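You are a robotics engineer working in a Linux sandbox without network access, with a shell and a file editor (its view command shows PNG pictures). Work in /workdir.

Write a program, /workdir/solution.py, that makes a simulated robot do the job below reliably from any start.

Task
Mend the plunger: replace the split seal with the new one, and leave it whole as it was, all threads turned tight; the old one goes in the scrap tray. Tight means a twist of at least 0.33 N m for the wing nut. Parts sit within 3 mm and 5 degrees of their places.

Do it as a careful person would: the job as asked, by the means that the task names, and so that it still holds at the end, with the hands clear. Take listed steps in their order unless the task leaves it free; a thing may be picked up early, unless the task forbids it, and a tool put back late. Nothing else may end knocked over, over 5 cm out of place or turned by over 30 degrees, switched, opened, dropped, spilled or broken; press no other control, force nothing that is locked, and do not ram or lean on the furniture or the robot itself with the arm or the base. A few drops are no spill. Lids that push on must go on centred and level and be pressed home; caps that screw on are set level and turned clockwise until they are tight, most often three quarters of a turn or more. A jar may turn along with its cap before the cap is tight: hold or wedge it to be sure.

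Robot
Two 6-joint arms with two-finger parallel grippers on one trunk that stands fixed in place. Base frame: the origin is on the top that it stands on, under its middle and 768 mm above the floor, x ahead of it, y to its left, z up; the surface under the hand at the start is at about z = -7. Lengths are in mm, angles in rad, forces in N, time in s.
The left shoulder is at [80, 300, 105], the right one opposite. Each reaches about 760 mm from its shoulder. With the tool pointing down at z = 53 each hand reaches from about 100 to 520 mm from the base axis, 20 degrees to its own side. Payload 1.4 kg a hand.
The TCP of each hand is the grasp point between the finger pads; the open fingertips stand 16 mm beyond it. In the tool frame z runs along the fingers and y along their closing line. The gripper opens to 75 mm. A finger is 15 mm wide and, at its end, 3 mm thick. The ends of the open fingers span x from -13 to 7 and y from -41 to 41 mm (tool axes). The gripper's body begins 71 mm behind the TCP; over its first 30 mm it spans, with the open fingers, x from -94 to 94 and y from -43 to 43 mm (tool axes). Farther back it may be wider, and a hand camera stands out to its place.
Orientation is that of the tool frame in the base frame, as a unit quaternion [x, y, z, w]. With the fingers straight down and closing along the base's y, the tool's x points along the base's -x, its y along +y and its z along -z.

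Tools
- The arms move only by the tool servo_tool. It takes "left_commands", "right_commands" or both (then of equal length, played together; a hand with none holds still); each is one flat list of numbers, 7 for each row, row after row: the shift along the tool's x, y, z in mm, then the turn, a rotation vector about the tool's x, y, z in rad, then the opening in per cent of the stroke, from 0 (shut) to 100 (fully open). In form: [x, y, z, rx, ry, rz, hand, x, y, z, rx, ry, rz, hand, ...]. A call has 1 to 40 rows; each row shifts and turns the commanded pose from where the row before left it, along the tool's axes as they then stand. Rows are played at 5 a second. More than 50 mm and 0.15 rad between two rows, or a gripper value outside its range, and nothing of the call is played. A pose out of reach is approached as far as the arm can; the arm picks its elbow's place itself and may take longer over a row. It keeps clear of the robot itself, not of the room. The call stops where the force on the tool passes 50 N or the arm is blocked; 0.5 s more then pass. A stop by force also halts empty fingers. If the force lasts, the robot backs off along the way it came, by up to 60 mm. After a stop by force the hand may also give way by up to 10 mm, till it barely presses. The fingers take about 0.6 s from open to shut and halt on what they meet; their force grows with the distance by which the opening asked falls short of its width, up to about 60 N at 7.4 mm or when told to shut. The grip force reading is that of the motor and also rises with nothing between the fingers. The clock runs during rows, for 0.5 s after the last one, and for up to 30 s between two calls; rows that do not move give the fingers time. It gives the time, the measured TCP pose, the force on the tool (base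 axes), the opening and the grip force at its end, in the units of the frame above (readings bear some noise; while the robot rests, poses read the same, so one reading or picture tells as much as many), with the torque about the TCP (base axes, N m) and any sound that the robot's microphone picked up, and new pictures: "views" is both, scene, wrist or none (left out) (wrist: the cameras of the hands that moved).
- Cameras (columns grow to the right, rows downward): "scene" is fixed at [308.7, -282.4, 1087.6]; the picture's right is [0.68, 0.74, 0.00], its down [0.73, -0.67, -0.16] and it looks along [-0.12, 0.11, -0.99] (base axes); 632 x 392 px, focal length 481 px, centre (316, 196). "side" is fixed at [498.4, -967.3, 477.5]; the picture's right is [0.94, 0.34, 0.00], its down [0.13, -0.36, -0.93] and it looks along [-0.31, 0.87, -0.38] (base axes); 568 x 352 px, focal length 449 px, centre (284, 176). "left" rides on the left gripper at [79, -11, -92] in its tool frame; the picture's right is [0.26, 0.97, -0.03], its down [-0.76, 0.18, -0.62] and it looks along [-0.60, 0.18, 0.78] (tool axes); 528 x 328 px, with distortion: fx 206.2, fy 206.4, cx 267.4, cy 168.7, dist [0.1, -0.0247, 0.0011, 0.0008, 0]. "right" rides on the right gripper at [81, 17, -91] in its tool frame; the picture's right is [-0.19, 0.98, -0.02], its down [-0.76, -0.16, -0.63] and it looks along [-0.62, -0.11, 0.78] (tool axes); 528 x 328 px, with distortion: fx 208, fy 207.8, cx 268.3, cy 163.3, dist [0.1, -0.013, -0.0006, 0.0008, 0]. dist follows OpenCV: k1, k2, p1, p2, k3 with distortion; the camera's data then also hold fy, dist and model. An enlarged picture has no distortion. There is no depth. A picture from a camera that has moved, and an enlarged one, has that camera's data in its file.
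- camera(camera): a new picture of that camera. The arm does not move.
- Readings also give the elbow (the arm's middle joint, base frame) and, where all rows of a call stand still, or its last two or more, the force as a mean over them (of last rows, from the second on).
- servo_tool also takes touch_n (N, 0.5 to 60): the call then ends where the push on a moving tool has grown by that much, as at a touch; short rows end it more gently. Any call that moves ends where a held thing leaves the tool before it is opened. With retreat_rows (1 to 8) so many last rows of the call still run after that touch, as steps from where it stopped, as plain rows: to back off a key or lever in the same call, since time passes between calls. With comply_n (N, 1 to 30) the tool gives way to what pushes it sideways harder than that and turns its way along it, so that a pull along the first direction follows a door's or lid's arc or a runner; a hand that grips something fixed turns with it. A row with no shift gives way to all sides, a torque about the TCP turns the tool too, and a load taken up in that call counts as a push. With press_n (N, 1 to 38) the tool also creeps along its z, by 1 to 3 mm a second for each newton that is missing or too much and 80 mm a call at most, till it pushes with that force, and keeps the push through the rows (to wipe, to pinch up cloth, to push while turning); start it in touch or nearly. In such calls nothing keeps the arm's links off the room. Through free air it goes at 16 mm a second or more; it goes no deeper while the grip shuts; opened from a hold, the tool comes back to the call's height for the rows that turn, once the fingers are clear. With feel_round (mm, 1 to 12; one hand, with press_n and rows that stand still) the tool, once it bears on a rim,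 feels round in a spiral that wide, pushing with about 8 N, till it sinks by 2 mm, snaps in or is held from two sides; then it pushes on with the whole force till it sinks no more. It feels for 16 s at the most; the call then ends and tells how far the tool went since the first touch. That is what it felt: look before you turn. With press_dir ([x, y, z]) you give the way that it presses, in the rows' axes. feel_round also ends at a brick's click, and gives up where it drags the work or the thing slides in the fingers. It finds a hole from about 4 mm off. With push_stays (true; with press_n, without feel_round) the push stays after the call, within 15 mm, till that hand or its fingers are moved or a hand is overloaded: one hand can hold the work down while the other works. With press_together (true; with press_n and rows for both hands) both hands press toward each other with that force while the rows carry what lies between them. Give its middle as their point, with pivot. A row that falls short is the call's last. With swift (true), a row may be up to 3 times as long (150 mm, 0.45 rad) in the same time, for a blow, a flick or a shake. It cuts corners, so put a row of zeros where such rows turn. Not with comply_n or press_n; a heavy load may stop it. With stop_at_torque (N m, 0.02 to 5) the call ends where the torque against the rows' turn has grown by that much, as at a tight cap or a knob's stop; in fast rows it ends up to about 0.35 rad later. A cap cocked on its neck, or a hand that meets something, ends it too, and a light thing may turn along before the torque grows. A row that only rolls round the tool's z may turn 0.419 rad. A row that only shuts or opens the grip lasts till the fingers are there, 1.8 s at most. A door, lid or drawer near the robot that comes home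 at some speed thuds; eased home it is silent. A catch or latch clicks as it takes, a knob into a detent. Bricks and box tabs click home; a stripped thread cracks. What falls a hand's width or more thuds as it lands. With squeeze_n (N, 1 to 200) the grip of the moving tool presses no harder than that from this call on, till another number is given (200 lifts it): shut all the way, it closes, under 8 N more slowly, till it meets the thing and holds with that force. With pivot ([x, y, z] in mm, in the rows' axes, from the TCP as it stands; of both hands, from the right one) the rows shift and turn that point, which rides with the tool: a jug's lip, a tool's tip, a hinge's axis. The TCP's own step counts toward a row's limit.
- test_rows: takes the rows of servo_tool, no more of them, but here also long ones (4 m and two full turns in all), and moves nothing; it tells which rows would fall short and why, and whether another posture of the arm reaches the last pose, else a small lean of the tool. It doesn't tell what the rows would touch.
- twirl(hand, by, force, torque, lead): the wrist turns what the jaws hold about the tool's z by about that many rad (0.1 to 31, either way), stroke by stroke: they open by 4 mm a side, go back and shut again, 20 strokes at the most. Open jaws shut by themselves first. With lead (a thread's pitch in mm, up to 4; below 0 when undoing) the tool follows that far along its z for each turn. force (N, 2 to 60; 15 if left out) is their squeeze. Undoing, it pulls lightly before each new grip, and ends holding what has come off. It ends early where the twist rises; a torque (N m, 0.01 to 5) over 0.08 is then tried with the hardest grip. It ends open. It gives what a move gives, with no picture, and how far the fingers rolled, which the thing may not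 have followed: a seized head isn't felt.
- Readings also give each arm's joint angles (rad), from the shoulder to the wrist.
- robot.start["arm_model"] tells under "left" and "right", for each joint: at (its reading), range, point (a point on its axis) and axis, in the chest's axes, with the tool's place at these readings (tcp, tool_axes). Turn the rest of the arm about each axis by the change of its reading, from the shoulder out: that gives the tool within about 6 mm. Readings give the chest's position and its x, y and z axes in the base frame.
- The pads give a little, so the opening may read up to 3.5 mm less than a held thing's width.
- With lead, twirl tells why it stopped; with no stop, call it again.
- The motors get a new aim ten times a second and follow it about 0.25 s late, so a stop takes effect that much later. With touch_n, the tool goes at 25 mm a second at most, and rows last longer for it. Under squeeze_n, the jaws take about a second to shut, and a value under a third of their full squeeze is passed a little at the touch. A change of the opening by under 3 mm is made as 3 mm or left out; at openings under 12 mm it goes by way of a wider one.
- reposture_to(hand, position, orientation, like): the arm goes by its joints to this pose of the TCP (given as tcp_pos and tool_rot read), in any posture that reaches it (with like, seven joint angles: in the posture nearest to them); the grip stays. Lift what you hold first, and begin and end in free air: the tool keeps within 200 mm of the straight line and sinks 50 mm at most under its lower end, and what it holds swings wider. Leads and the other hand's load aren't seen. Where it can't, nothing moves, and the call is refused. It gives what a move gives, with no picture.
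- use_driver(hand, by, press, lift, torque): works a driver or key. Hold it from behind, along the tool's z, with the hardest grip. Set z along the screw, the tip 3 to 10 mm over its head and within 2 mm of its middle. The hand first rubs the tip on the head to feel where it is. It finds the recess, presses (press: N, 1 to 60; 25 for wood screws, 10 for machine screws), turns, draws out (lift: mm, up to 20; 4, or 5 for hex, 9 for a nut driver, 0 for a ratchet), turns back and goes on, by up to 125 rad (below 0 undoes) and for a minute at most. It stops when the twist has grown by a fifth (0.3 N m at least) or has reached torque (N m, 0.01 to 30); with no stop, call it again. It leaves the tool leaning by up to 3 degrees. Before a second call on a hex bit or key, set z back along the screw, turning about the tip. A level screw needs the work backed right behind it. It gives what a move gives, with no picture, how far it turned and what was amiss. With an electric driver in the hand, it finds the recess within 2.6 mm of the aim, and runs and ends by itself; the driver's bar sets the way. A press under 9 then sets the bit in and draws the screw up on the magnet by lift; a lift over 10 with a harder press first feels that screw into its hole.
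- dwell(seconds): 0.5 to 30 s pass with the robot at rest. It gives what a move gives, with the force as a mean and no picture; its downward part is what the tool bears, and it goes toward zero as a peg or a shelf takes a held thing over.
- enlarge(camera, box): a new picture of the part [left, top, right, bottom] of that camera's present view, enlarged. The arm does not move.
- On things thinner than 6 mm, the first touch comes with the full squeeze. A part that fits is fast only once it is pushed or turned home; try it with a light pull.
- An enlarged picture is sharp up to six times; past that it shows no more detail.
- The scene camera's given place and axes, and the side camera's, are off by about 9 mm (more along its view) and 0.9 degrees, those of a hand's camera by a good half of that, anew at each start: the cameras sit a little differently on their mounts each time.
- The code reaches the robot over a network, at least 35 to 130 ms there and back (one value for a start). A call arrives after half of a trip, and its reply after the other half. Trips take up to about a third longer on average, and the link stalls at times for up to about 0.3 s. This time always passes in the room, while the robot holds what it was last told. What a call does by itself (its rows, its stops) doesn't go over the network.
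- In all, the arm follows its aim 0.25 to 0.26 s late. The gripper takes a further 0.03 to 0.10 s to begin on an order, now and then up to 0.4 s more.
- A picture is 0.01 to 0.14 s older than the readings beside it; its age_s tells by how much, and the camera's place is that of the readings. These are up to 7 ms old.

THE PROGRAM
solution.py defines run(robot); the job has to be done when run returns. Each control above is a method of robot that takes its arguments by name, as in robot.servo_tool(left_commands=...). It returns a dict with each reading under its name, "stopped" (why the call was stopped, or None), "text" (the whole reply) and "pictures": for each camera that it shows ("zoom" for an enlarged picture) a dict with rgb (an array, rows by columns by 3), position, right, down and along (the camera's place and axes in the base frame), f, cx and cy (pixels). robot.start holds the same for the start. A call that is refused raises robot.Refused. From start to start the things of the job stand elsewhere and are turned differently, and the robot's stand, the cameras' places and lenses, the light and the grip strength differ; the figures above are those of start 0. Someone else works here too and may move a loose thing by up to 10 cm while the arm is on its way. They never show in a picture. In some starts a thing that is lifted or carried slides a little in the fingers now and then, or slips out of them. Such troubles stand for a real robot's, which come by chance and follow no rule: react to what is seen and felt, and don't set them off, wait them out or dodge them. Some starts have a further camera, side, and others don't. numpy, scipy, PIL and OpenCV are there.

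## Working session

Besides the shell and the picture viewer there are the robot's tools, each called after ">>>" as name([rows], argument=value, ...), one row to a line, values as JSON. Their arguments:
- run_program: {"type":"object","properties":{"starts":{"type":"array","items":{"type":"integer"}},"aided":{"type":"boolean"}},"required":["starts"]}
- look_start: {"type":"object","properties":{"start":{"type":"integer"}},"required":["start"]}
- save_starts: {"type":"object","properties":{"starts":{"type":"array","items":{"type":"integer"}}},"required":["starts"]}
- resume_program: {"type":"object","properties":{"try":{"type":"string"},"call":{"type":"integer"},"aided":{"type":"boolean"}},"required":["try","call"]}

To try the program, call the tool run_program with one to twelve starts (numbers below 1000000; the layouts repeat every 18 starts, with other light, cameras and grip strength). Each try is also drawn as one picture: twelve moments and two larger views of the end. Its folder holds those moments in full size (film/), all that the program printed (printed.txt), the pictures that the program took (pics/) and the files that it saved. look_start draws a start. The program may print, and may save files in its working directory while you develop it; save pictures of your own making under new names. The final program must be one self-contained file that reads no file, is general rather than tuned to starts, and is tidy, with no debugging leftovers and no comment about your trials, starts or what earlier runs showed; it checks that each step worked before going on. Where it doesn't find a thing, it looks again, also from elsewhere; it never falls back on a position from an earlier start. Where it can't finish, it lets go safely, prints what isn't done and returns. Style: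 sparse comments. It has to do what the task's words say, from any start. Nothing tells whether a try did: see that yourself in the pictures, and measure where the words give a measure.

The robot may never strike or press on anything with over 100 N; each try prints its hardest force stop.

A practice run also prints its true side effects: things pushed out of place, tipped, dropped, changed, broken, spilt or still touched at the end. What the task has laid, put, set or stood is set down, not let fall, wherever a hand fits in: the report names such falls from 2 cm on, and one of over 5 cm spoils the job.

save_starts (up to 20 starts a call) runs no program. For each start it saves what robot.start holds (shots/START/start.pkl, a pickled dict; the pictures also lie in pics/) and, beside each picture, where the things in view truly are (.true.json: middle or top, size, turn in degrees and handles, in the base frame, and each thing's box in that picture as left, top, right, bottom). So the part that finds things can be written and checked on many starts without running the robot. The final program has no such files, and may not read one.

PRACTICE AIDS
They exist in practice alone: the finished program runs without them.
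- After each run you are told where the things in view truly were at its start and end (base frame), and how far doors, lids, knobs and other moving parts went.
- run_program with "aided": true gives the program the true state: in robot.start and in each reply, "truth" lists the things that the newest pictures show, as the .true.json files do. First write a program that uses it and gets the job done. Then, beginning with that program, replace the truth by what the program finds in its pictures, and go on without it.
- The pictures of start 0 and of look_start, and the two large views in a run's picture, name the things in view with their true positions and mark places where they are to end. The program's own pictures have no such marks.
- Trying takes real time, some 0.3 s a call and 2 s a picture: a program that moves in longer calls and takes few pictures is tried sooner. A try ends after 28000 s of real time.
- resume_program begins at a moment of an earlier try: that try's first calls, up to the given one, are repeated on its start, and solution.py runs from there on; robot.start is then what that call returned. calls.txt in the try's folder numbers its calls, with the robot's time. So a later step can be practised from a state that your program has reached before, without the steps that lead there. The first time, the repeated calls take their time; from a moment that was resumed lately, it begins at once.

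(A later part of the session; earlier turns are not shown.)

```bash
cd /workdir && wc -l src/*.py && cat tools/mk.sh
```

```text
    44 src/a0_debug.py
   119 src/a_math.py
   289 src/b_edges.py
    60 src/c_shapes.py
   205 src/d_arm.py
   105 src/e_bench.py
   314 src/f_scene.py
    99 src/g_moves.py
   203 src/h_eyes.py
   620 src/i_job.py
  2058 total
cd /workdir; cat src/a0_debug.py src/[a-z]_*.py "$@" > solution.py; python3 -m py_compile solution.py
```

```bash
cd /workdir && cat src/a0_debug.py src/a_math.py src/b_edges.py src/c_shapes.py
```

```text
import pickle as _pk, os as _os, time as _time
_LOG=[]; _F=[]
def say(*a):
    if not _F: _F.append(open('log.txt','w'))
    import numpy as np
    np.set_printoptions(precision=2, suppress=True, linewidth=220)
    print(*a,file=_F[0],flush=True)
def six(g): return f"[{g[0]:.1f} {g[1]:.1f} {g[2]:.1f} | {g[3]/DEG:.1f} {g[4]/DEG:.1f} {g[5]/DEG:.1f}]"
def trace(a,n,o):
    import sys
    f=sys._getframe(1); names=[]
    while f and len(names)<2:
        if f.f_code.co_name not in('send','follow','move'): names.append(f.f_code.co_name)
        f=f.f_back
    r=a.reply; known=('time_s','left_','right_','chest','left joints','right joints','stopped')
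    extra=' / '.join(l for l in r['text'].split('\n') if not l.startswith(known))
    say(f"   #{_CALLS[0]} t={r['time_s']:.0f} {'<'.join(names)} n={n} p={a.T[:3,3].round(1)} roll={a.roll(a.T)/DEG:.0f} err={six(gap(a.aim,a.read))} F={a.force} T={a.torque} w={a.width} g={r[a.side+'_grip_force']} {o or ''} {r['stopped'] or ''} {extra}")
_CALLS=[0]
class Spy:
    def __init__(s,r): s._r=r; s.start=r.start; s.Refused=r.Refused; s.truth={t['name']:t for t in r.start.get('truth',[])}
    def __getattr__(s,k):
        f=getattr(s._r,k)
        def g(**kw):
            _CALLS[0]+=1; r=f(**kw)
            s.truth.update({t['name']:t for t in r.get('truth') or []})
            return r
        return g
def true_of(robot,part):
    t=robot.truth.get('brass follower' if part.name=='follower' else part.name)
    return f"TRUE {t['centre']} t{t['tilt']}" if t else ''
def keep(tag,**kw):
    if 'view' in kw:
        v=kw['view']; S=[STAND,NUT,SEAL,FOLLOWER,FINGERS[1],FINGERS[-1]]
        kw['view']=dict(jpg=cv2.imencode('.png',v.rgb)[1],f=v.f,centre=v.centre,eye=v.eye,hidden=np.packbits(v.hidden),screens=[(S.index(b.shape),b.out) for b in v.screens])
    with open('keep.pkl','ab') as f: _pk.dump((tag,_CALLS[0],kw),f)
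def draw(view,bodies=(),k=1,clouds=()):
    im=(255*(cv2.resize(view.rgb,None,fx=k,fy=k,interpolation=cv2.INTER_CUBIC)/255)**.75).astype(np.uint8)
    if bodies:
        e=Outline(view,bodies)
        for u,kind in zip(e.pixels,e.kinds): cv2.circle(im,tuple(np.rint(((u+.5)*k-.5)*16).astype(int).tolist()),12,[(0,255,0),(255,0,0),(0,120,255),(255,0,255)][kind],-1,cv2.LINE_AA,4)
    for P in clouds: cv2.polylines(im,[cv2.convexHull(np.rint(view.project(P)*k).astype(np.int32))],True,(0,255,255),1)
    return im
def shot(tag,view,bodies=(),clouds=()):
    _LOG.append(1); cv2.imwrite(f'v{len(_LOG):03d}_{_CALLS[0]}_{tag.replace(" ","")}.jpg',draw(view,bodies,1,clouds)[...,::-1],[cv2.IMWRITE_JPEG_QUALITY,90])
"""Mend the plunger: wing nut and follower off, split seal to the tray, new seal, follower and nut on."""

import contextlib
import itertools

import cv2
import numpy as np
from scipy.optimize import least_squares
from scipy.spatial import ConvexHull
from scipy.spatial.transform import Rotation

X, Y, Z = np.eye(3)
DEG = np.pi / 180


class Trouble(Exception):
    """A step did not work."""


# ---------------------------------------------------------------- geometry

def unit(v):
    return v / (np.linalg.norm(v, axis=-1, keepdims=True) + 1e-12)


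def norm(v):
    return float(np.linalg.norm(v))


def wrap(angle, period=2 * np.pi):
    return (angle + period / 2) % period - period / 2


def rot(v):
    return Rotation.from_rotvec(v).as_matrix()


def rotvec(R):
    return Rotation.from_matrix(R[:3, :3]).as_rotvec()


def pose(p=(0, 0, 0), R=np.eye(3)):
    T = np.tile(np.eye(4), np.shape(R)[:-2] + (1, 1))
    T[..., :3, :3], T[..., :3, 3] = R, p
    return T


def spin(angle):
    return pose(R=rot(Z * angle))


def about(p, turn):
    """The motion that turns by one or many rotation vectors about the point p."""
    return pose(p, rot(turn)) @ pose(-p)


def inv(T):
    return pose(-T[:3, :3].T @ T[:3, 3], T[:3, :3].T)


def apply(T, P):
    return np.asarray(P) @ T[:3, :3].T + T[:3, 3]


def nudge(T, d):
    """Shift T by d[:3] and turn it about its own origin by d[3:], both in the outer axes."""
    d = np.r_[d, np.zeros(6 - len(d))]
    return pose(T[:3, 3] + d[:3], rot(d[3:]) @ T[:3, :3])


def gap(A, B):
    """The nudge that takes A to B."""
    return np.r_[B[:3, 3] - A[:3, 3], rotvec(B[:3, :3] @ A[:3, :3].T)]


def heading(T):
    return np.arctan2(T[1, 0], T[0, 0])


def slope(T):
    return np.arccos(np.clip(T[2, 2], -1, 1))


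def swing(a, b):
    """The shortest rotation vector from direction a to direction b."""
    c = np.cross(a, b)
    return unit(c) * np.arctan2(norm(c), a @ b)


def levelled(T):
    return nudge(T, np.r_[0, 0, 0, swing(T[:3, 2], Z)])


def between(A, B, step, turn):
    """Poses along the straight way from A to B, B included."""
    d = gap(A, B)
    n = int(max(norm(d[:3]) / step, norm(d[3:]) / turn)) + 1
    return [nudge(A, d * (k + 1) / n) for k in range(n)]


def rings(*circles, count=12):
    """Points on circles about the z axis, each given as (radius, height)."""
    a = np.arange(count) * 2 * np.pi / count
    return np.vstack([np.c_[r * np.cos(a), r * np.sin(a), z + 0 * a] for r, z in circles])


def evolve(merit, crowd, rounds, tries=1500):
    """A seeded random search for the highest merit; returns the last crowd, best first, and its best merit."""
    dice = np.random.default_rng(0)
    for _ in range(rounds):
        merits = merit(crowd)
        elite = crowd[np.argsort(-merits)[:50]]
        a, b, c = elite[dice.integers(50, size=(3, tries))]
        crowd = np.vstack([elite, a + (b - c) * dice.uniform(0.1, 0.9, (tries, 1))])
    return crowd, float(merits.max())


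def scatter(x, count=4500):
    return x + np.random.default_rng(0).normal(size=(count, len(x))) * np.linspace(0.3, 1.4, count)[:, None]


# ---------------------------------------------------------------- shapes and their edges in pictures

UNSEEN = 0.35  # what an edge point out of sight scores
ANY, WARM, COOL, DARK = range(4)  # how the inner side of an outline differs from what lies behind it
CONTRAST = np.array([[0, 0, 0], [0, 0.9, 0.7], [0, -0.9, -0.7], [-1, 0, 0]], np.float32)


class Shape:
    """Edges to look for in pictures, and the solids that hide them."""

    def __init__(self):
        self.table = np.zeros((0, 14))
        self.drums, self.solids = [], []

    def add(self, P, along, face1, face2, kind, crease):
        columns = [np.broadcast_to(c, P.shape) for c in (P, along, face1, face2)]
        self.table = np.vstack([self.table, np.c_[np.hstack(columns), np.tile([kind, crease], (len(P), 1))]])

    def lathe(self, profile, kind=ANY):
        """A solid about the z axis; profile lists (radius, height, edge points) anticlockwise."""
        corners = np.array(profile, float)[:, :2]
        sides = np.roll(corners, -1, 0) - corners
        faces = unit(sides[:, ::-1] * [1, -1])
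        for k, (r, z, n) in enumerate(profile):
            a = np.linspace(0, 2 * np.pi, n, endpoint=False)
            out = np.c_[np.cos(a), np.sin(a), 0 * a]
            self.add(r * out + z * Z, np.cross(Z, out), *(f[0] * out + f[1] * Z for f in faces[[k - 1, k]]), kind, 1)
            if sides[k, 1] > 7 and (n or profile[k + 1][2]):
                self.drums.append((corners[k], sides[k], kind))
        section = cv2.fillPoly(np.zeros((600, 200), np.uint8), [np.rint(corners * 4 + [0, 4]).astype(np.int32)], 1)
        self.solids.append(lambda P: section[np.clip(P[..., 2] * 4 + 4.5, 0, 599).astype(int), np.minimum(
            np.hypot(P[..., 0], P[..., 1]) * 4 + 0.5, 199).astype(int)] > 0)
        return self

    def prism(self, foot, top, counts=(0, 0, 0), kind=ANY):
        """A convex solid between two anticlockwise polygons; counts are edge points for foot, top and sides."""
        foot, top = np.array(foot, float), np.array(top, float)
        up = unit(np.cross(foot[1] - foot[0], foot[2] - foot[1]))
        faces = unit(np.cross(np.roll(foot, -1, 0) - foot, top - foot))
        for ring, cap, n in zip((foot, top), (-up, up), counts):
            for a, b, face in zip(ring, np.roll(ring, -1, 0), faces):
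                self.add(np.linspace(a, b, n + 2)[1:-1], unit(b - a), cap, face, kind, 0)
        for k, (a, b) in enumerate(zip(foot, top)):
            self.add(np.linspace(a, b, counts[2] + 2)[1:-1], unit(b - a), faces[k - 1], faces[k], kind, 0)
        planes = np.vstack([faces, -up, up])
        levels = (planes * np.vstack([foot, foot[0], top[0]])).sum(1)
        self.solids.append(lambda P: (P @ planes.T < levels).all(-1))
        return self

    def edges(self, eye):
        """Points, tangents, outward directions, kinds, and which points face an eye at that place."""
        P, along, face1, face2, rest = np.split(self.table, [3, 6, 9, 12], axis=1)
        front1, front2 = (((eye - P) * face).sum(1) > 0 for face in (face1, face2))
        rim = front1 != front2
        parts = [(P, along, face1 + face2, np.where(rim, rest[:, 0], ANY), rim | (front1 & (rest[:, 1] > 0)))]
        for corner, side, kind in self.drums:
            rz = np.linspace(corner, corner + side, 7)[1:-1]
            share = (corner[0] + side[0] / side[1] * (eye[2] - corner[1])) / (np.hypot(*eye[:2]) + 1e-9)
            for sign in (-1, 1):
                a = np.arctan2(eye[1], eye[0]) + sign * np.arccos(np.clip(share, -1, 1))
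                out = np.tile([np.cos(a), np.sin(a), 0], (5, 1))
                parts.append((rz[:, :1] * out + rz[:, 1:] * Z, unit(side[0] * out + side[1] * Z), out,
                              np.full(5, kind), np.full(5, abs(share) < 0.9)))
        return [np.concatenate(column) for column in zip(*parts)]


class Body:
    def __init__(self, shape, T, scale=(1, 1, 1)):
        self.shape, self.out = shape, T @ np.diag([*scale, 1])
        self.back = np.linalg.inv(self.out)

    def edges(self, eye):
        P, along, outward, kinds, facing = self.shape.edges(apply(self.back, eye[:3, 3]))
        return apply(self.out, P), along @ self.out[:3, :3].T, outward @ self.out[:3, :3].T, kinds, facing

    def holds(self, P):
        local = apply(self.back, P)
        return np.any([inside(local) for inside in self.shape.solids], axis=0)


def in_sight(P, eye, bodies):
    steps = np.r_[1.2, np.arange(2.5, 60, 2), np.arange(62, 150, 4)]
    march = P[:, None] + unit(eye[:3, 3] - P)[:, None] * steps[:, None]
    free = np.ones(len(P), bool)
    for body in bodies:
        if body.shape.solids:
            free[free] = ~body.holds(march[free]).any(1)
    return free


def camera_pose(picture):
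    axes = np.array([picture[k] for k in ("right", "down", "along")]).T
    return pose(picture["position"], Rotation.from_matrix(axes).as_matrix())


class View:
    """An enlarged picture, which has no distortion; screens are bodies that may hide others in it."""

    def __init__(self, picture, eye, screens=()):
        self.eye, self.screens = eye, list(screens)
        self.f, self.centre = picture["f"], np.array([picture["cx"], picture["cy"]]) - 0.5
        self.rgb = np.ascontiguousarray(picture["rgb"], np.uint8)
        self.size = np.array(self.rgb.shape[1::-1])
        self.hidden = np.zeros(self.rgb.shape[:2], bool)
        r, g, b = cv2.split(np.log(cv2.GaussianBlur(self.rgb.astype(np.float32), (0, 0), 0.8) + 40))
        self.tones = cv2.merge([(r + g + b) / 3, r - g, (r + g) / 2 - b])

    def project(self, P):
        local = apply(inv(self.eye), P)
        return self.centre + self.f * local[..., :2] / np.maximum(local[..., 2:], 1)

    def grain(self, P):
        """Millimetres a pixel at these points."""
        return apply(inv(self.eye), P)[..., 2] / self.f

    def on_level(self, pixels, z):
        flat = (np.asarray(pixels, float) - self.centre) / self.f
        rays = np.concatenate([flat, np.ones_like(flat[..., :1])], -1) @ self.eye[:3, :3].T
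        return self.eye[:3, 3] + rays * (z - self.eye[2, 3]) / np.minimum(rays[..., 2:], -1e-3)

    def ground(self, z):
        return self.on_level(np.dstack(np.meshgrid(*map(np.arange, self.size))), z)

    def covered(self, clouds):
        """The pixels that the convex hulls of these point clouds cover."""
        mask = np.zeros(self.hidden.shape, np.uint8)
        for P in clouds:
            P = P[self.grain(P) * self.f > 10]
            if len(P):
                cv2.fillConvexPoly(mask, cv2.convexHull(np.rint(self.project(P)).astype(np.int32)), 1)
        return mask > 0

    def shows(self, pixels, margin=3):
        return ((pixels >= margin) & (pixels < self.size - margin)).all(-1)

    def sample(self, image, P):
        """An image of this view at a grid of points; zero where they are out of the picture."""
        return cv2.remap(image.astype(np.float32), self.project(P).astype(np.float32), None, cv2.INTER_LINEAR, borderValue=0)

    def steps_across(self, edge, reach):
        """Offsets and strengths of the four clearest steps in tone along each normal of an outline."""
        offsets = np.arange(-reach - 2, reach + 3)
        line = edge.pixels[:, None] + offsets[:, None] * edge.normals[:, None]
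        aside = (edge.normals[:, ::-1] * [-1, 1])[:, None]
        tones = sum(cv2.remap(self.tones, (line + k * aside).astype(np.float32), None, cv2.INTER_LINEAR,
                              borderMode=cv2.BORDER_REPLICATE) for k in (-2.4, -1.2, 0, 1.2, 2.4)) / 5
        fall = tones[:, :-2] - tones[:, 2:]
        rise = np.where(edge.kinds[:, None] == ANY, np.linalg.norm(fall, axis=2),
                        2 * (fall * CONTRAST[edge.kinds][:, None]).sum(2))
        before, here, after = rise[:, :-2], rise[:, 1:-1], rise[:, 2:]
        peaks = np.where((here >= before) & (here > after) & (here > 0.03), here, 0)
        exact = offsets[2:-2] + 0.5 * (after - before) / np.maximum(2 * here - before - after, 1e-6)
        best = np.argsort(-peaks, axis=1)[:, :4]
        return np.take_along_axis(exact, best, 1), np.take_along_axis(peaks, best, 1)

    def edge_maps(self, kinds, slack):
        """By kind and by sixteen directions, how clear such an edge lies within slack pixels; at half size."""
        tones = cv2.GaussianBlur(self.tones, (0, 0), 0.7)
        gx, gy = (cv2.Sobel(tones, -1, k, 1 - k, scale=0.25)[::2, ::2] for k in (1, 0))
        disc = cv2.getStructuringElement(cv2.MORPH_ELLIPSE, (2 * int(round(slack / 2.5)) + 1,) * 2)
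        maps = np.zeros((4, 16, *gx.shape[:2]), np.float32)
        for kind in set(kinds):
            if kind == ANY:
                xx, yy, xy = (gx * gx).sum(2), (gy * gy).sum(2), (gx * gy).sum(2)
                size, facing, period = np.sqrt(xx + yy), 0.5 * np.arctan2(2 * xy, xx - yy), np.pi
            else:
                u, v = -gx @ CONTRAST[kind], -gy @ CONTRAST[kind]
                size, facing, period = 2 * np.hypot(u, v), np.arctan2(v, u), 2 * np.pi
            clear = np.clip((size - 0.025) / 0.12, 0, 1)
            for k in range(16):
                near = clear * np.clip(1.3 - np.abs(wrap(facing - k * np.pi / 8, period)) / 0.4, 0, 1)
                maps[kind, k] = cv2.GaussianBlur(cv2.dilate(near.astype(np.float32), disc), (0, 0), slack / 4 + 0.3)
        maps[..., self.hidden[::2, ::2]] = UNSEEN
        return maps


class Outline:
    """The edge points of some bodies that a view shows. Many points on one straight line weigh as few."""

    def __init__(self, view, bodies):
        P, along, outward, kinds, facing = map(np.concatenate, zip(*(body.edges(view.eye) for body in bodies)))
        pixels, grain = view.project(P), view.grain(P)
        index = np.flatnonzero(facing & view.shows(pixels) & (grain * view.f > 20))
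        index = index[in_sight(P[index] + 0.4 * unit(outward[index]), view.eye, [*bodies, *view.screens])]
        along, outward = (view.project(P[index] + 0.1 * v[index]) - pixels[index] for v in (along, outward))
        normals = unit(along)[:, ::-1] * [-1, 1]
        self.normals = normals * np.where((normals * outward).sum(1) < 0, -1, 1)[:, None]
        self.sectors = np.rint(np.arctan2(self.normals[:, 1], self.normals[:, 0]) * 8 / np.pi).astype(int) % 16
        self.view, self.index, self.points, self.pixels = view, index, P[index], pixels[index]
        self.kinds, self.grain = kinds[index].astype(int), grain[index]
        levels = self.normals @ self.pixels.T * self.grain[:, None]
        in_line = (np.abs(levels - np.diag(levels)[:, None]) < 1.2) & (np.abs(self.normals @ self.normals.T) > 0.97)
        weights = np.minimum(18 / np.maximum(in_line.sum(1), 1), 1)
        self.weights = (weights / max(weights.sum(), 88)).astype(np.float32)

    def share_met(self, within=0.5):
        """The share of the points that have an edge within so many millimetres."""
        if len(self.index) < 12:
            return 0.0
        width = np.maximum(within / self.grain, 1.2)
        offsets, strength = self.view.steps_across(self, int(width.max()) + 2)
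        return float(((np.abs(offsets) < width[:, None]) & (strength > 0.045)).any(1) @ self.weights)


def sweep(view, choices, reach, slack):
    """Slide each choice of bodies over the picture; lists (score, its number, its level shift), best first."""
    edges = [(k, edge) for k, edge in enumerate(Outline(view, bodies) for bodies in choices) if len(edge.index) > 12]
    if not edges:
        return []
    grain = np.median(edges[0][1].grain)
    n = int(reach / grain / 2) + 1
    maps = view.edge_maps(np.concatenate([edge.kinds for _, edge in edges]), slack / grain)
    maps = np.pad(maps, [(0, 0), (0, 0), (n, n), (n, n)], constant_values=UNSEEN)
    found = []
    for k, edge in edges:
        total = sum(weight * maps[kind, sector, v:v + 2 * n + 1, u:u + 2 * n + 1] for weight, kind, sector, (u, v)
                    in zip(edge.weights, edge.kinds, edge.sectors, np.rint(edge.pixels / 2).astype(int)))
        _, score, _, cell = cv2.minMaxLoc(total)
        middle = np.median(edge.points, axis=0)
        there = view.on_level(view.project(middle) + 2 * (np.array(cell) - n), middle[2])
        found.append((score, k, there - middle))
    return sorted(found, key=lambda entry: -entry[0])


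def outlines(views, build, spread, x):
    """The outlines of build(x), each with the slopes of its pixels against x, in units of the spread."""
    bodies, shifted = build(x), [build(x + 1e-3 * step) for step in np.diag(spread)]
    found = []
    for view in views:
        edge = Outline(view, bodies)
        if len(edge.index) > 5:
            moved = [np.vstack([body.edges(view.eye)[0] for body in other])[edge.index] for other in shifted]
            found.append((edge, (view.project(moved) - edge.pixels) / 1e-3))
    return found


def search(view, build, spread, slacks=(5, 2.5, 1.2)):
    """A rough x for fit()."""
    spread = np.asarray(spread, float)
    x = np.zeros(len(spread))
    crowd = scatter(x)
    for slack in slacks:
        for edge, slopes in outlines([view], build, spread, x):
            maps = view.edge_maps(edge.kinds, slack / np.median(edge.grain))
            rows, columns = maps.shape[2:]
            pixels, slopes = edge.pixels.astype(np.float32), slopes.astype(np.float32)

            def merit(tried):
                steps = (tried - x / spread).astype(np.float32)
                u, v = ((pixels[:, k] + steps @ slopes[..., k] + 1).astype(np.int32) >> 1 for k in (0, 1))
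                inside = (u >= 0) & (u < columns) & (v >= 0) & (v < rows)
                cells = ((edge.kinds * 16 + edge.sectors) * rows + v) * columns + u
                return np.where(inside, maps.take(cells, mode="clip"), UNSEEN) @ edge.weights - 0.002 * (tried ** 2).sum(1)

            crowd, _ = evolve(merit, crowd, 4)
            x = crowd[0] * spread
    return x


def fit(views, build, spread, x, reaches=(1.6, 0.9, 0.5)):
    """Refine x, which lies about zero with the given spread, till the bodies build(x) lie on the pictures' edges."""
    spread, x = np.asarray(spread, float), np.array(x, float)
    for reach in reaches:
        parts = []
        for edge, slopes in outlines(views, build, spread, x):
            width = np.maximum(reach / edge.grain, 1.2 + min(reach, 2))
            parts.append(((slopes * edge.normals).sum(2).T, width, *edge.view.steps_across(edge, int(width.max()) + 2)))
        if not parts:
            break
        slopes, width, offsets, strength = map(np.concatenate, zip(*parts))
        strength = strength / (strength + 0.1)
        step, rows = np.zeros(len(x)), np.arange(len(width))
        for narrowing in (1, 1, 1, 0.8, 0.8, 0.6, 0.6, 0.6):
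            misses = offsets - (slopes @ step)[:, None]
            trust = strength / (1 + (misses / (0.7 * narrowing * width[:, None])) ** 2) ** 2
            pick = trust.argmax(1)
            weight = trust[rows, pick] / (0.7 * width) ** 2
            step = np.linalg.solve(slopes.T @ (slopes * weight[:, None]) + np.eye(len(x)),
                                   slopes.T @ (weight * offsets[rows, pick]) - x / spread)
        x += step * spread
    return x


def locate(views, build, spread, slacks=(5, 2.5, 1.2), within=0.5):
    """The x for which build(x) suits the views best, and the share of its edges that the first view bears out."""
    x = fit(views, build, spread, search(views[0], build, spread, slacks), within * np.array([3.2, 1.8, 1]))
    return x, Outline(views[0], build(x)).share_met(within)


# ---------------------------------------------------------------- the things, at a nominal size

OBLONG = np.array([[1, 1, 1], [-1, 1, 1], [-1, -1, 1], [1, -1, 1.0]])
TIP = 16.0
PAD = np.array([0, 0, 10.5])
STROKE = 75.0
STUD_TOP = 109.0
PITCH = 1.5
# z, back, front and thickness, in tool axes
FINGER = [(-45.3, -50.3, 6.85, 21.4), (-11.1, -25.2, 6.5, 7.6), (2.6, -16.5, 6.5, 5.15), (15, -5.3, 6.75, 2.7),
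          (TIP, -3.9, 6.3, 2.55)]
WING = np.array([(8, 0, 2), (16.7, 0, 4.7), (21.95, 0, 12.2), (21.3, 0, 16.1), (19.55, 0, 18.85), (13, 0, 19.05),
                 (8, 0, 9)])


def block(length, width, low, high):
    return np.vstack([OBLONG * [length / 2, width / 2, z] for z in (low, high)])


def stand_shape():
    shape = Shape().prism(OBLONG * [68.85, 41.9, 1.7], OBLONG * [68.85, 41.9, 10.5], (24, 24, 0), WARM)
    head = apply(spin(90 * DEG), rings((6.15, 0), count=6))
    for bolt in OBLONG * [55.7, 28.85, 0]:
        shape.prism(bolt + head + 12 * Z, bolt + head + 15.3 * Z, (3, 3, 0), COOL)
    shape.prism(OBLONG * [31.6, 20.9, 11], OBLONG * [31.6, 20.9, 27.7], (8, 8, 0), COOL)
    return shape.lathe([(0, 28, 0), (10, 28, 0), (11, 41, 0), (25.2, 63, 0), (25.2, 66.2, 48), (23.5, 68, 0),
                        (8.5, 68, 0), (8.5, 83.6, 0), (5.4, 91.8, 0), (5.4, 108.1, 12), (4.65, STUD_TOP, 16),
                        (0, STUD_TOP, 0)])


def nut_shape():
    shape = Shape().lathe([(5.65, 0.35, 20), (10.2, 0.35, 24), (10.2, 10.7, 32), (9.5, 11.6, 0), (6.75, 11.6, 20),
                           (5.65, 10.35, 20)])
    for flip in ([1, 1, 1], [-1, -1, 1]):
        shape.prism((WING + 2.45 * Y) * flip, (WING - 2.45 * Y) * flip, (4, 4, 3))
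    return shape


def finger_shape(side):
    shape = Shape()
    cuts = [np.array([[back, 0, z], [front, 0, z], [front, side * thick, z], [back, side * thick, z]])[::side]
            for z, back, front, thick in FINGER]
    for foot, top, counts in zip(cuts, cuts[1:], [(0, 0, 12), (0, 0, 14), (0, 0, 12), (0, 4, 3)]):
        shape.prism(foot, top, counts, DARK)
    return shape


STAND = stand_shape()
NUT = nut_shape()
SEAL = Shape().lathe([(9.05, 0, 28), (26.7, 1.8, 40), (27.8, 16.1, 60), (25.3, 16.1, 60), (23.9, 3.45, 0),
                      (9.05, 3.45, 28)])
FOLLOWER = Shape().lathe([(9.1, 0, 28), (22.85, 0, 40), (22.85, 4.05, 60), (14.95, 6, 0), (14.95, 24.05, 40),
                          (14, 25.5, 0), (10.25, 25.5, 28), (9.1, 23.3, 28)])
FINGERS = {side: finger_shape(side) for side in (1, -1)}


def fingers(T, width):
    return [Body(shape, T @ pose(side * width / 2 * Y)) for side, shape in FINGERS.items()]
```

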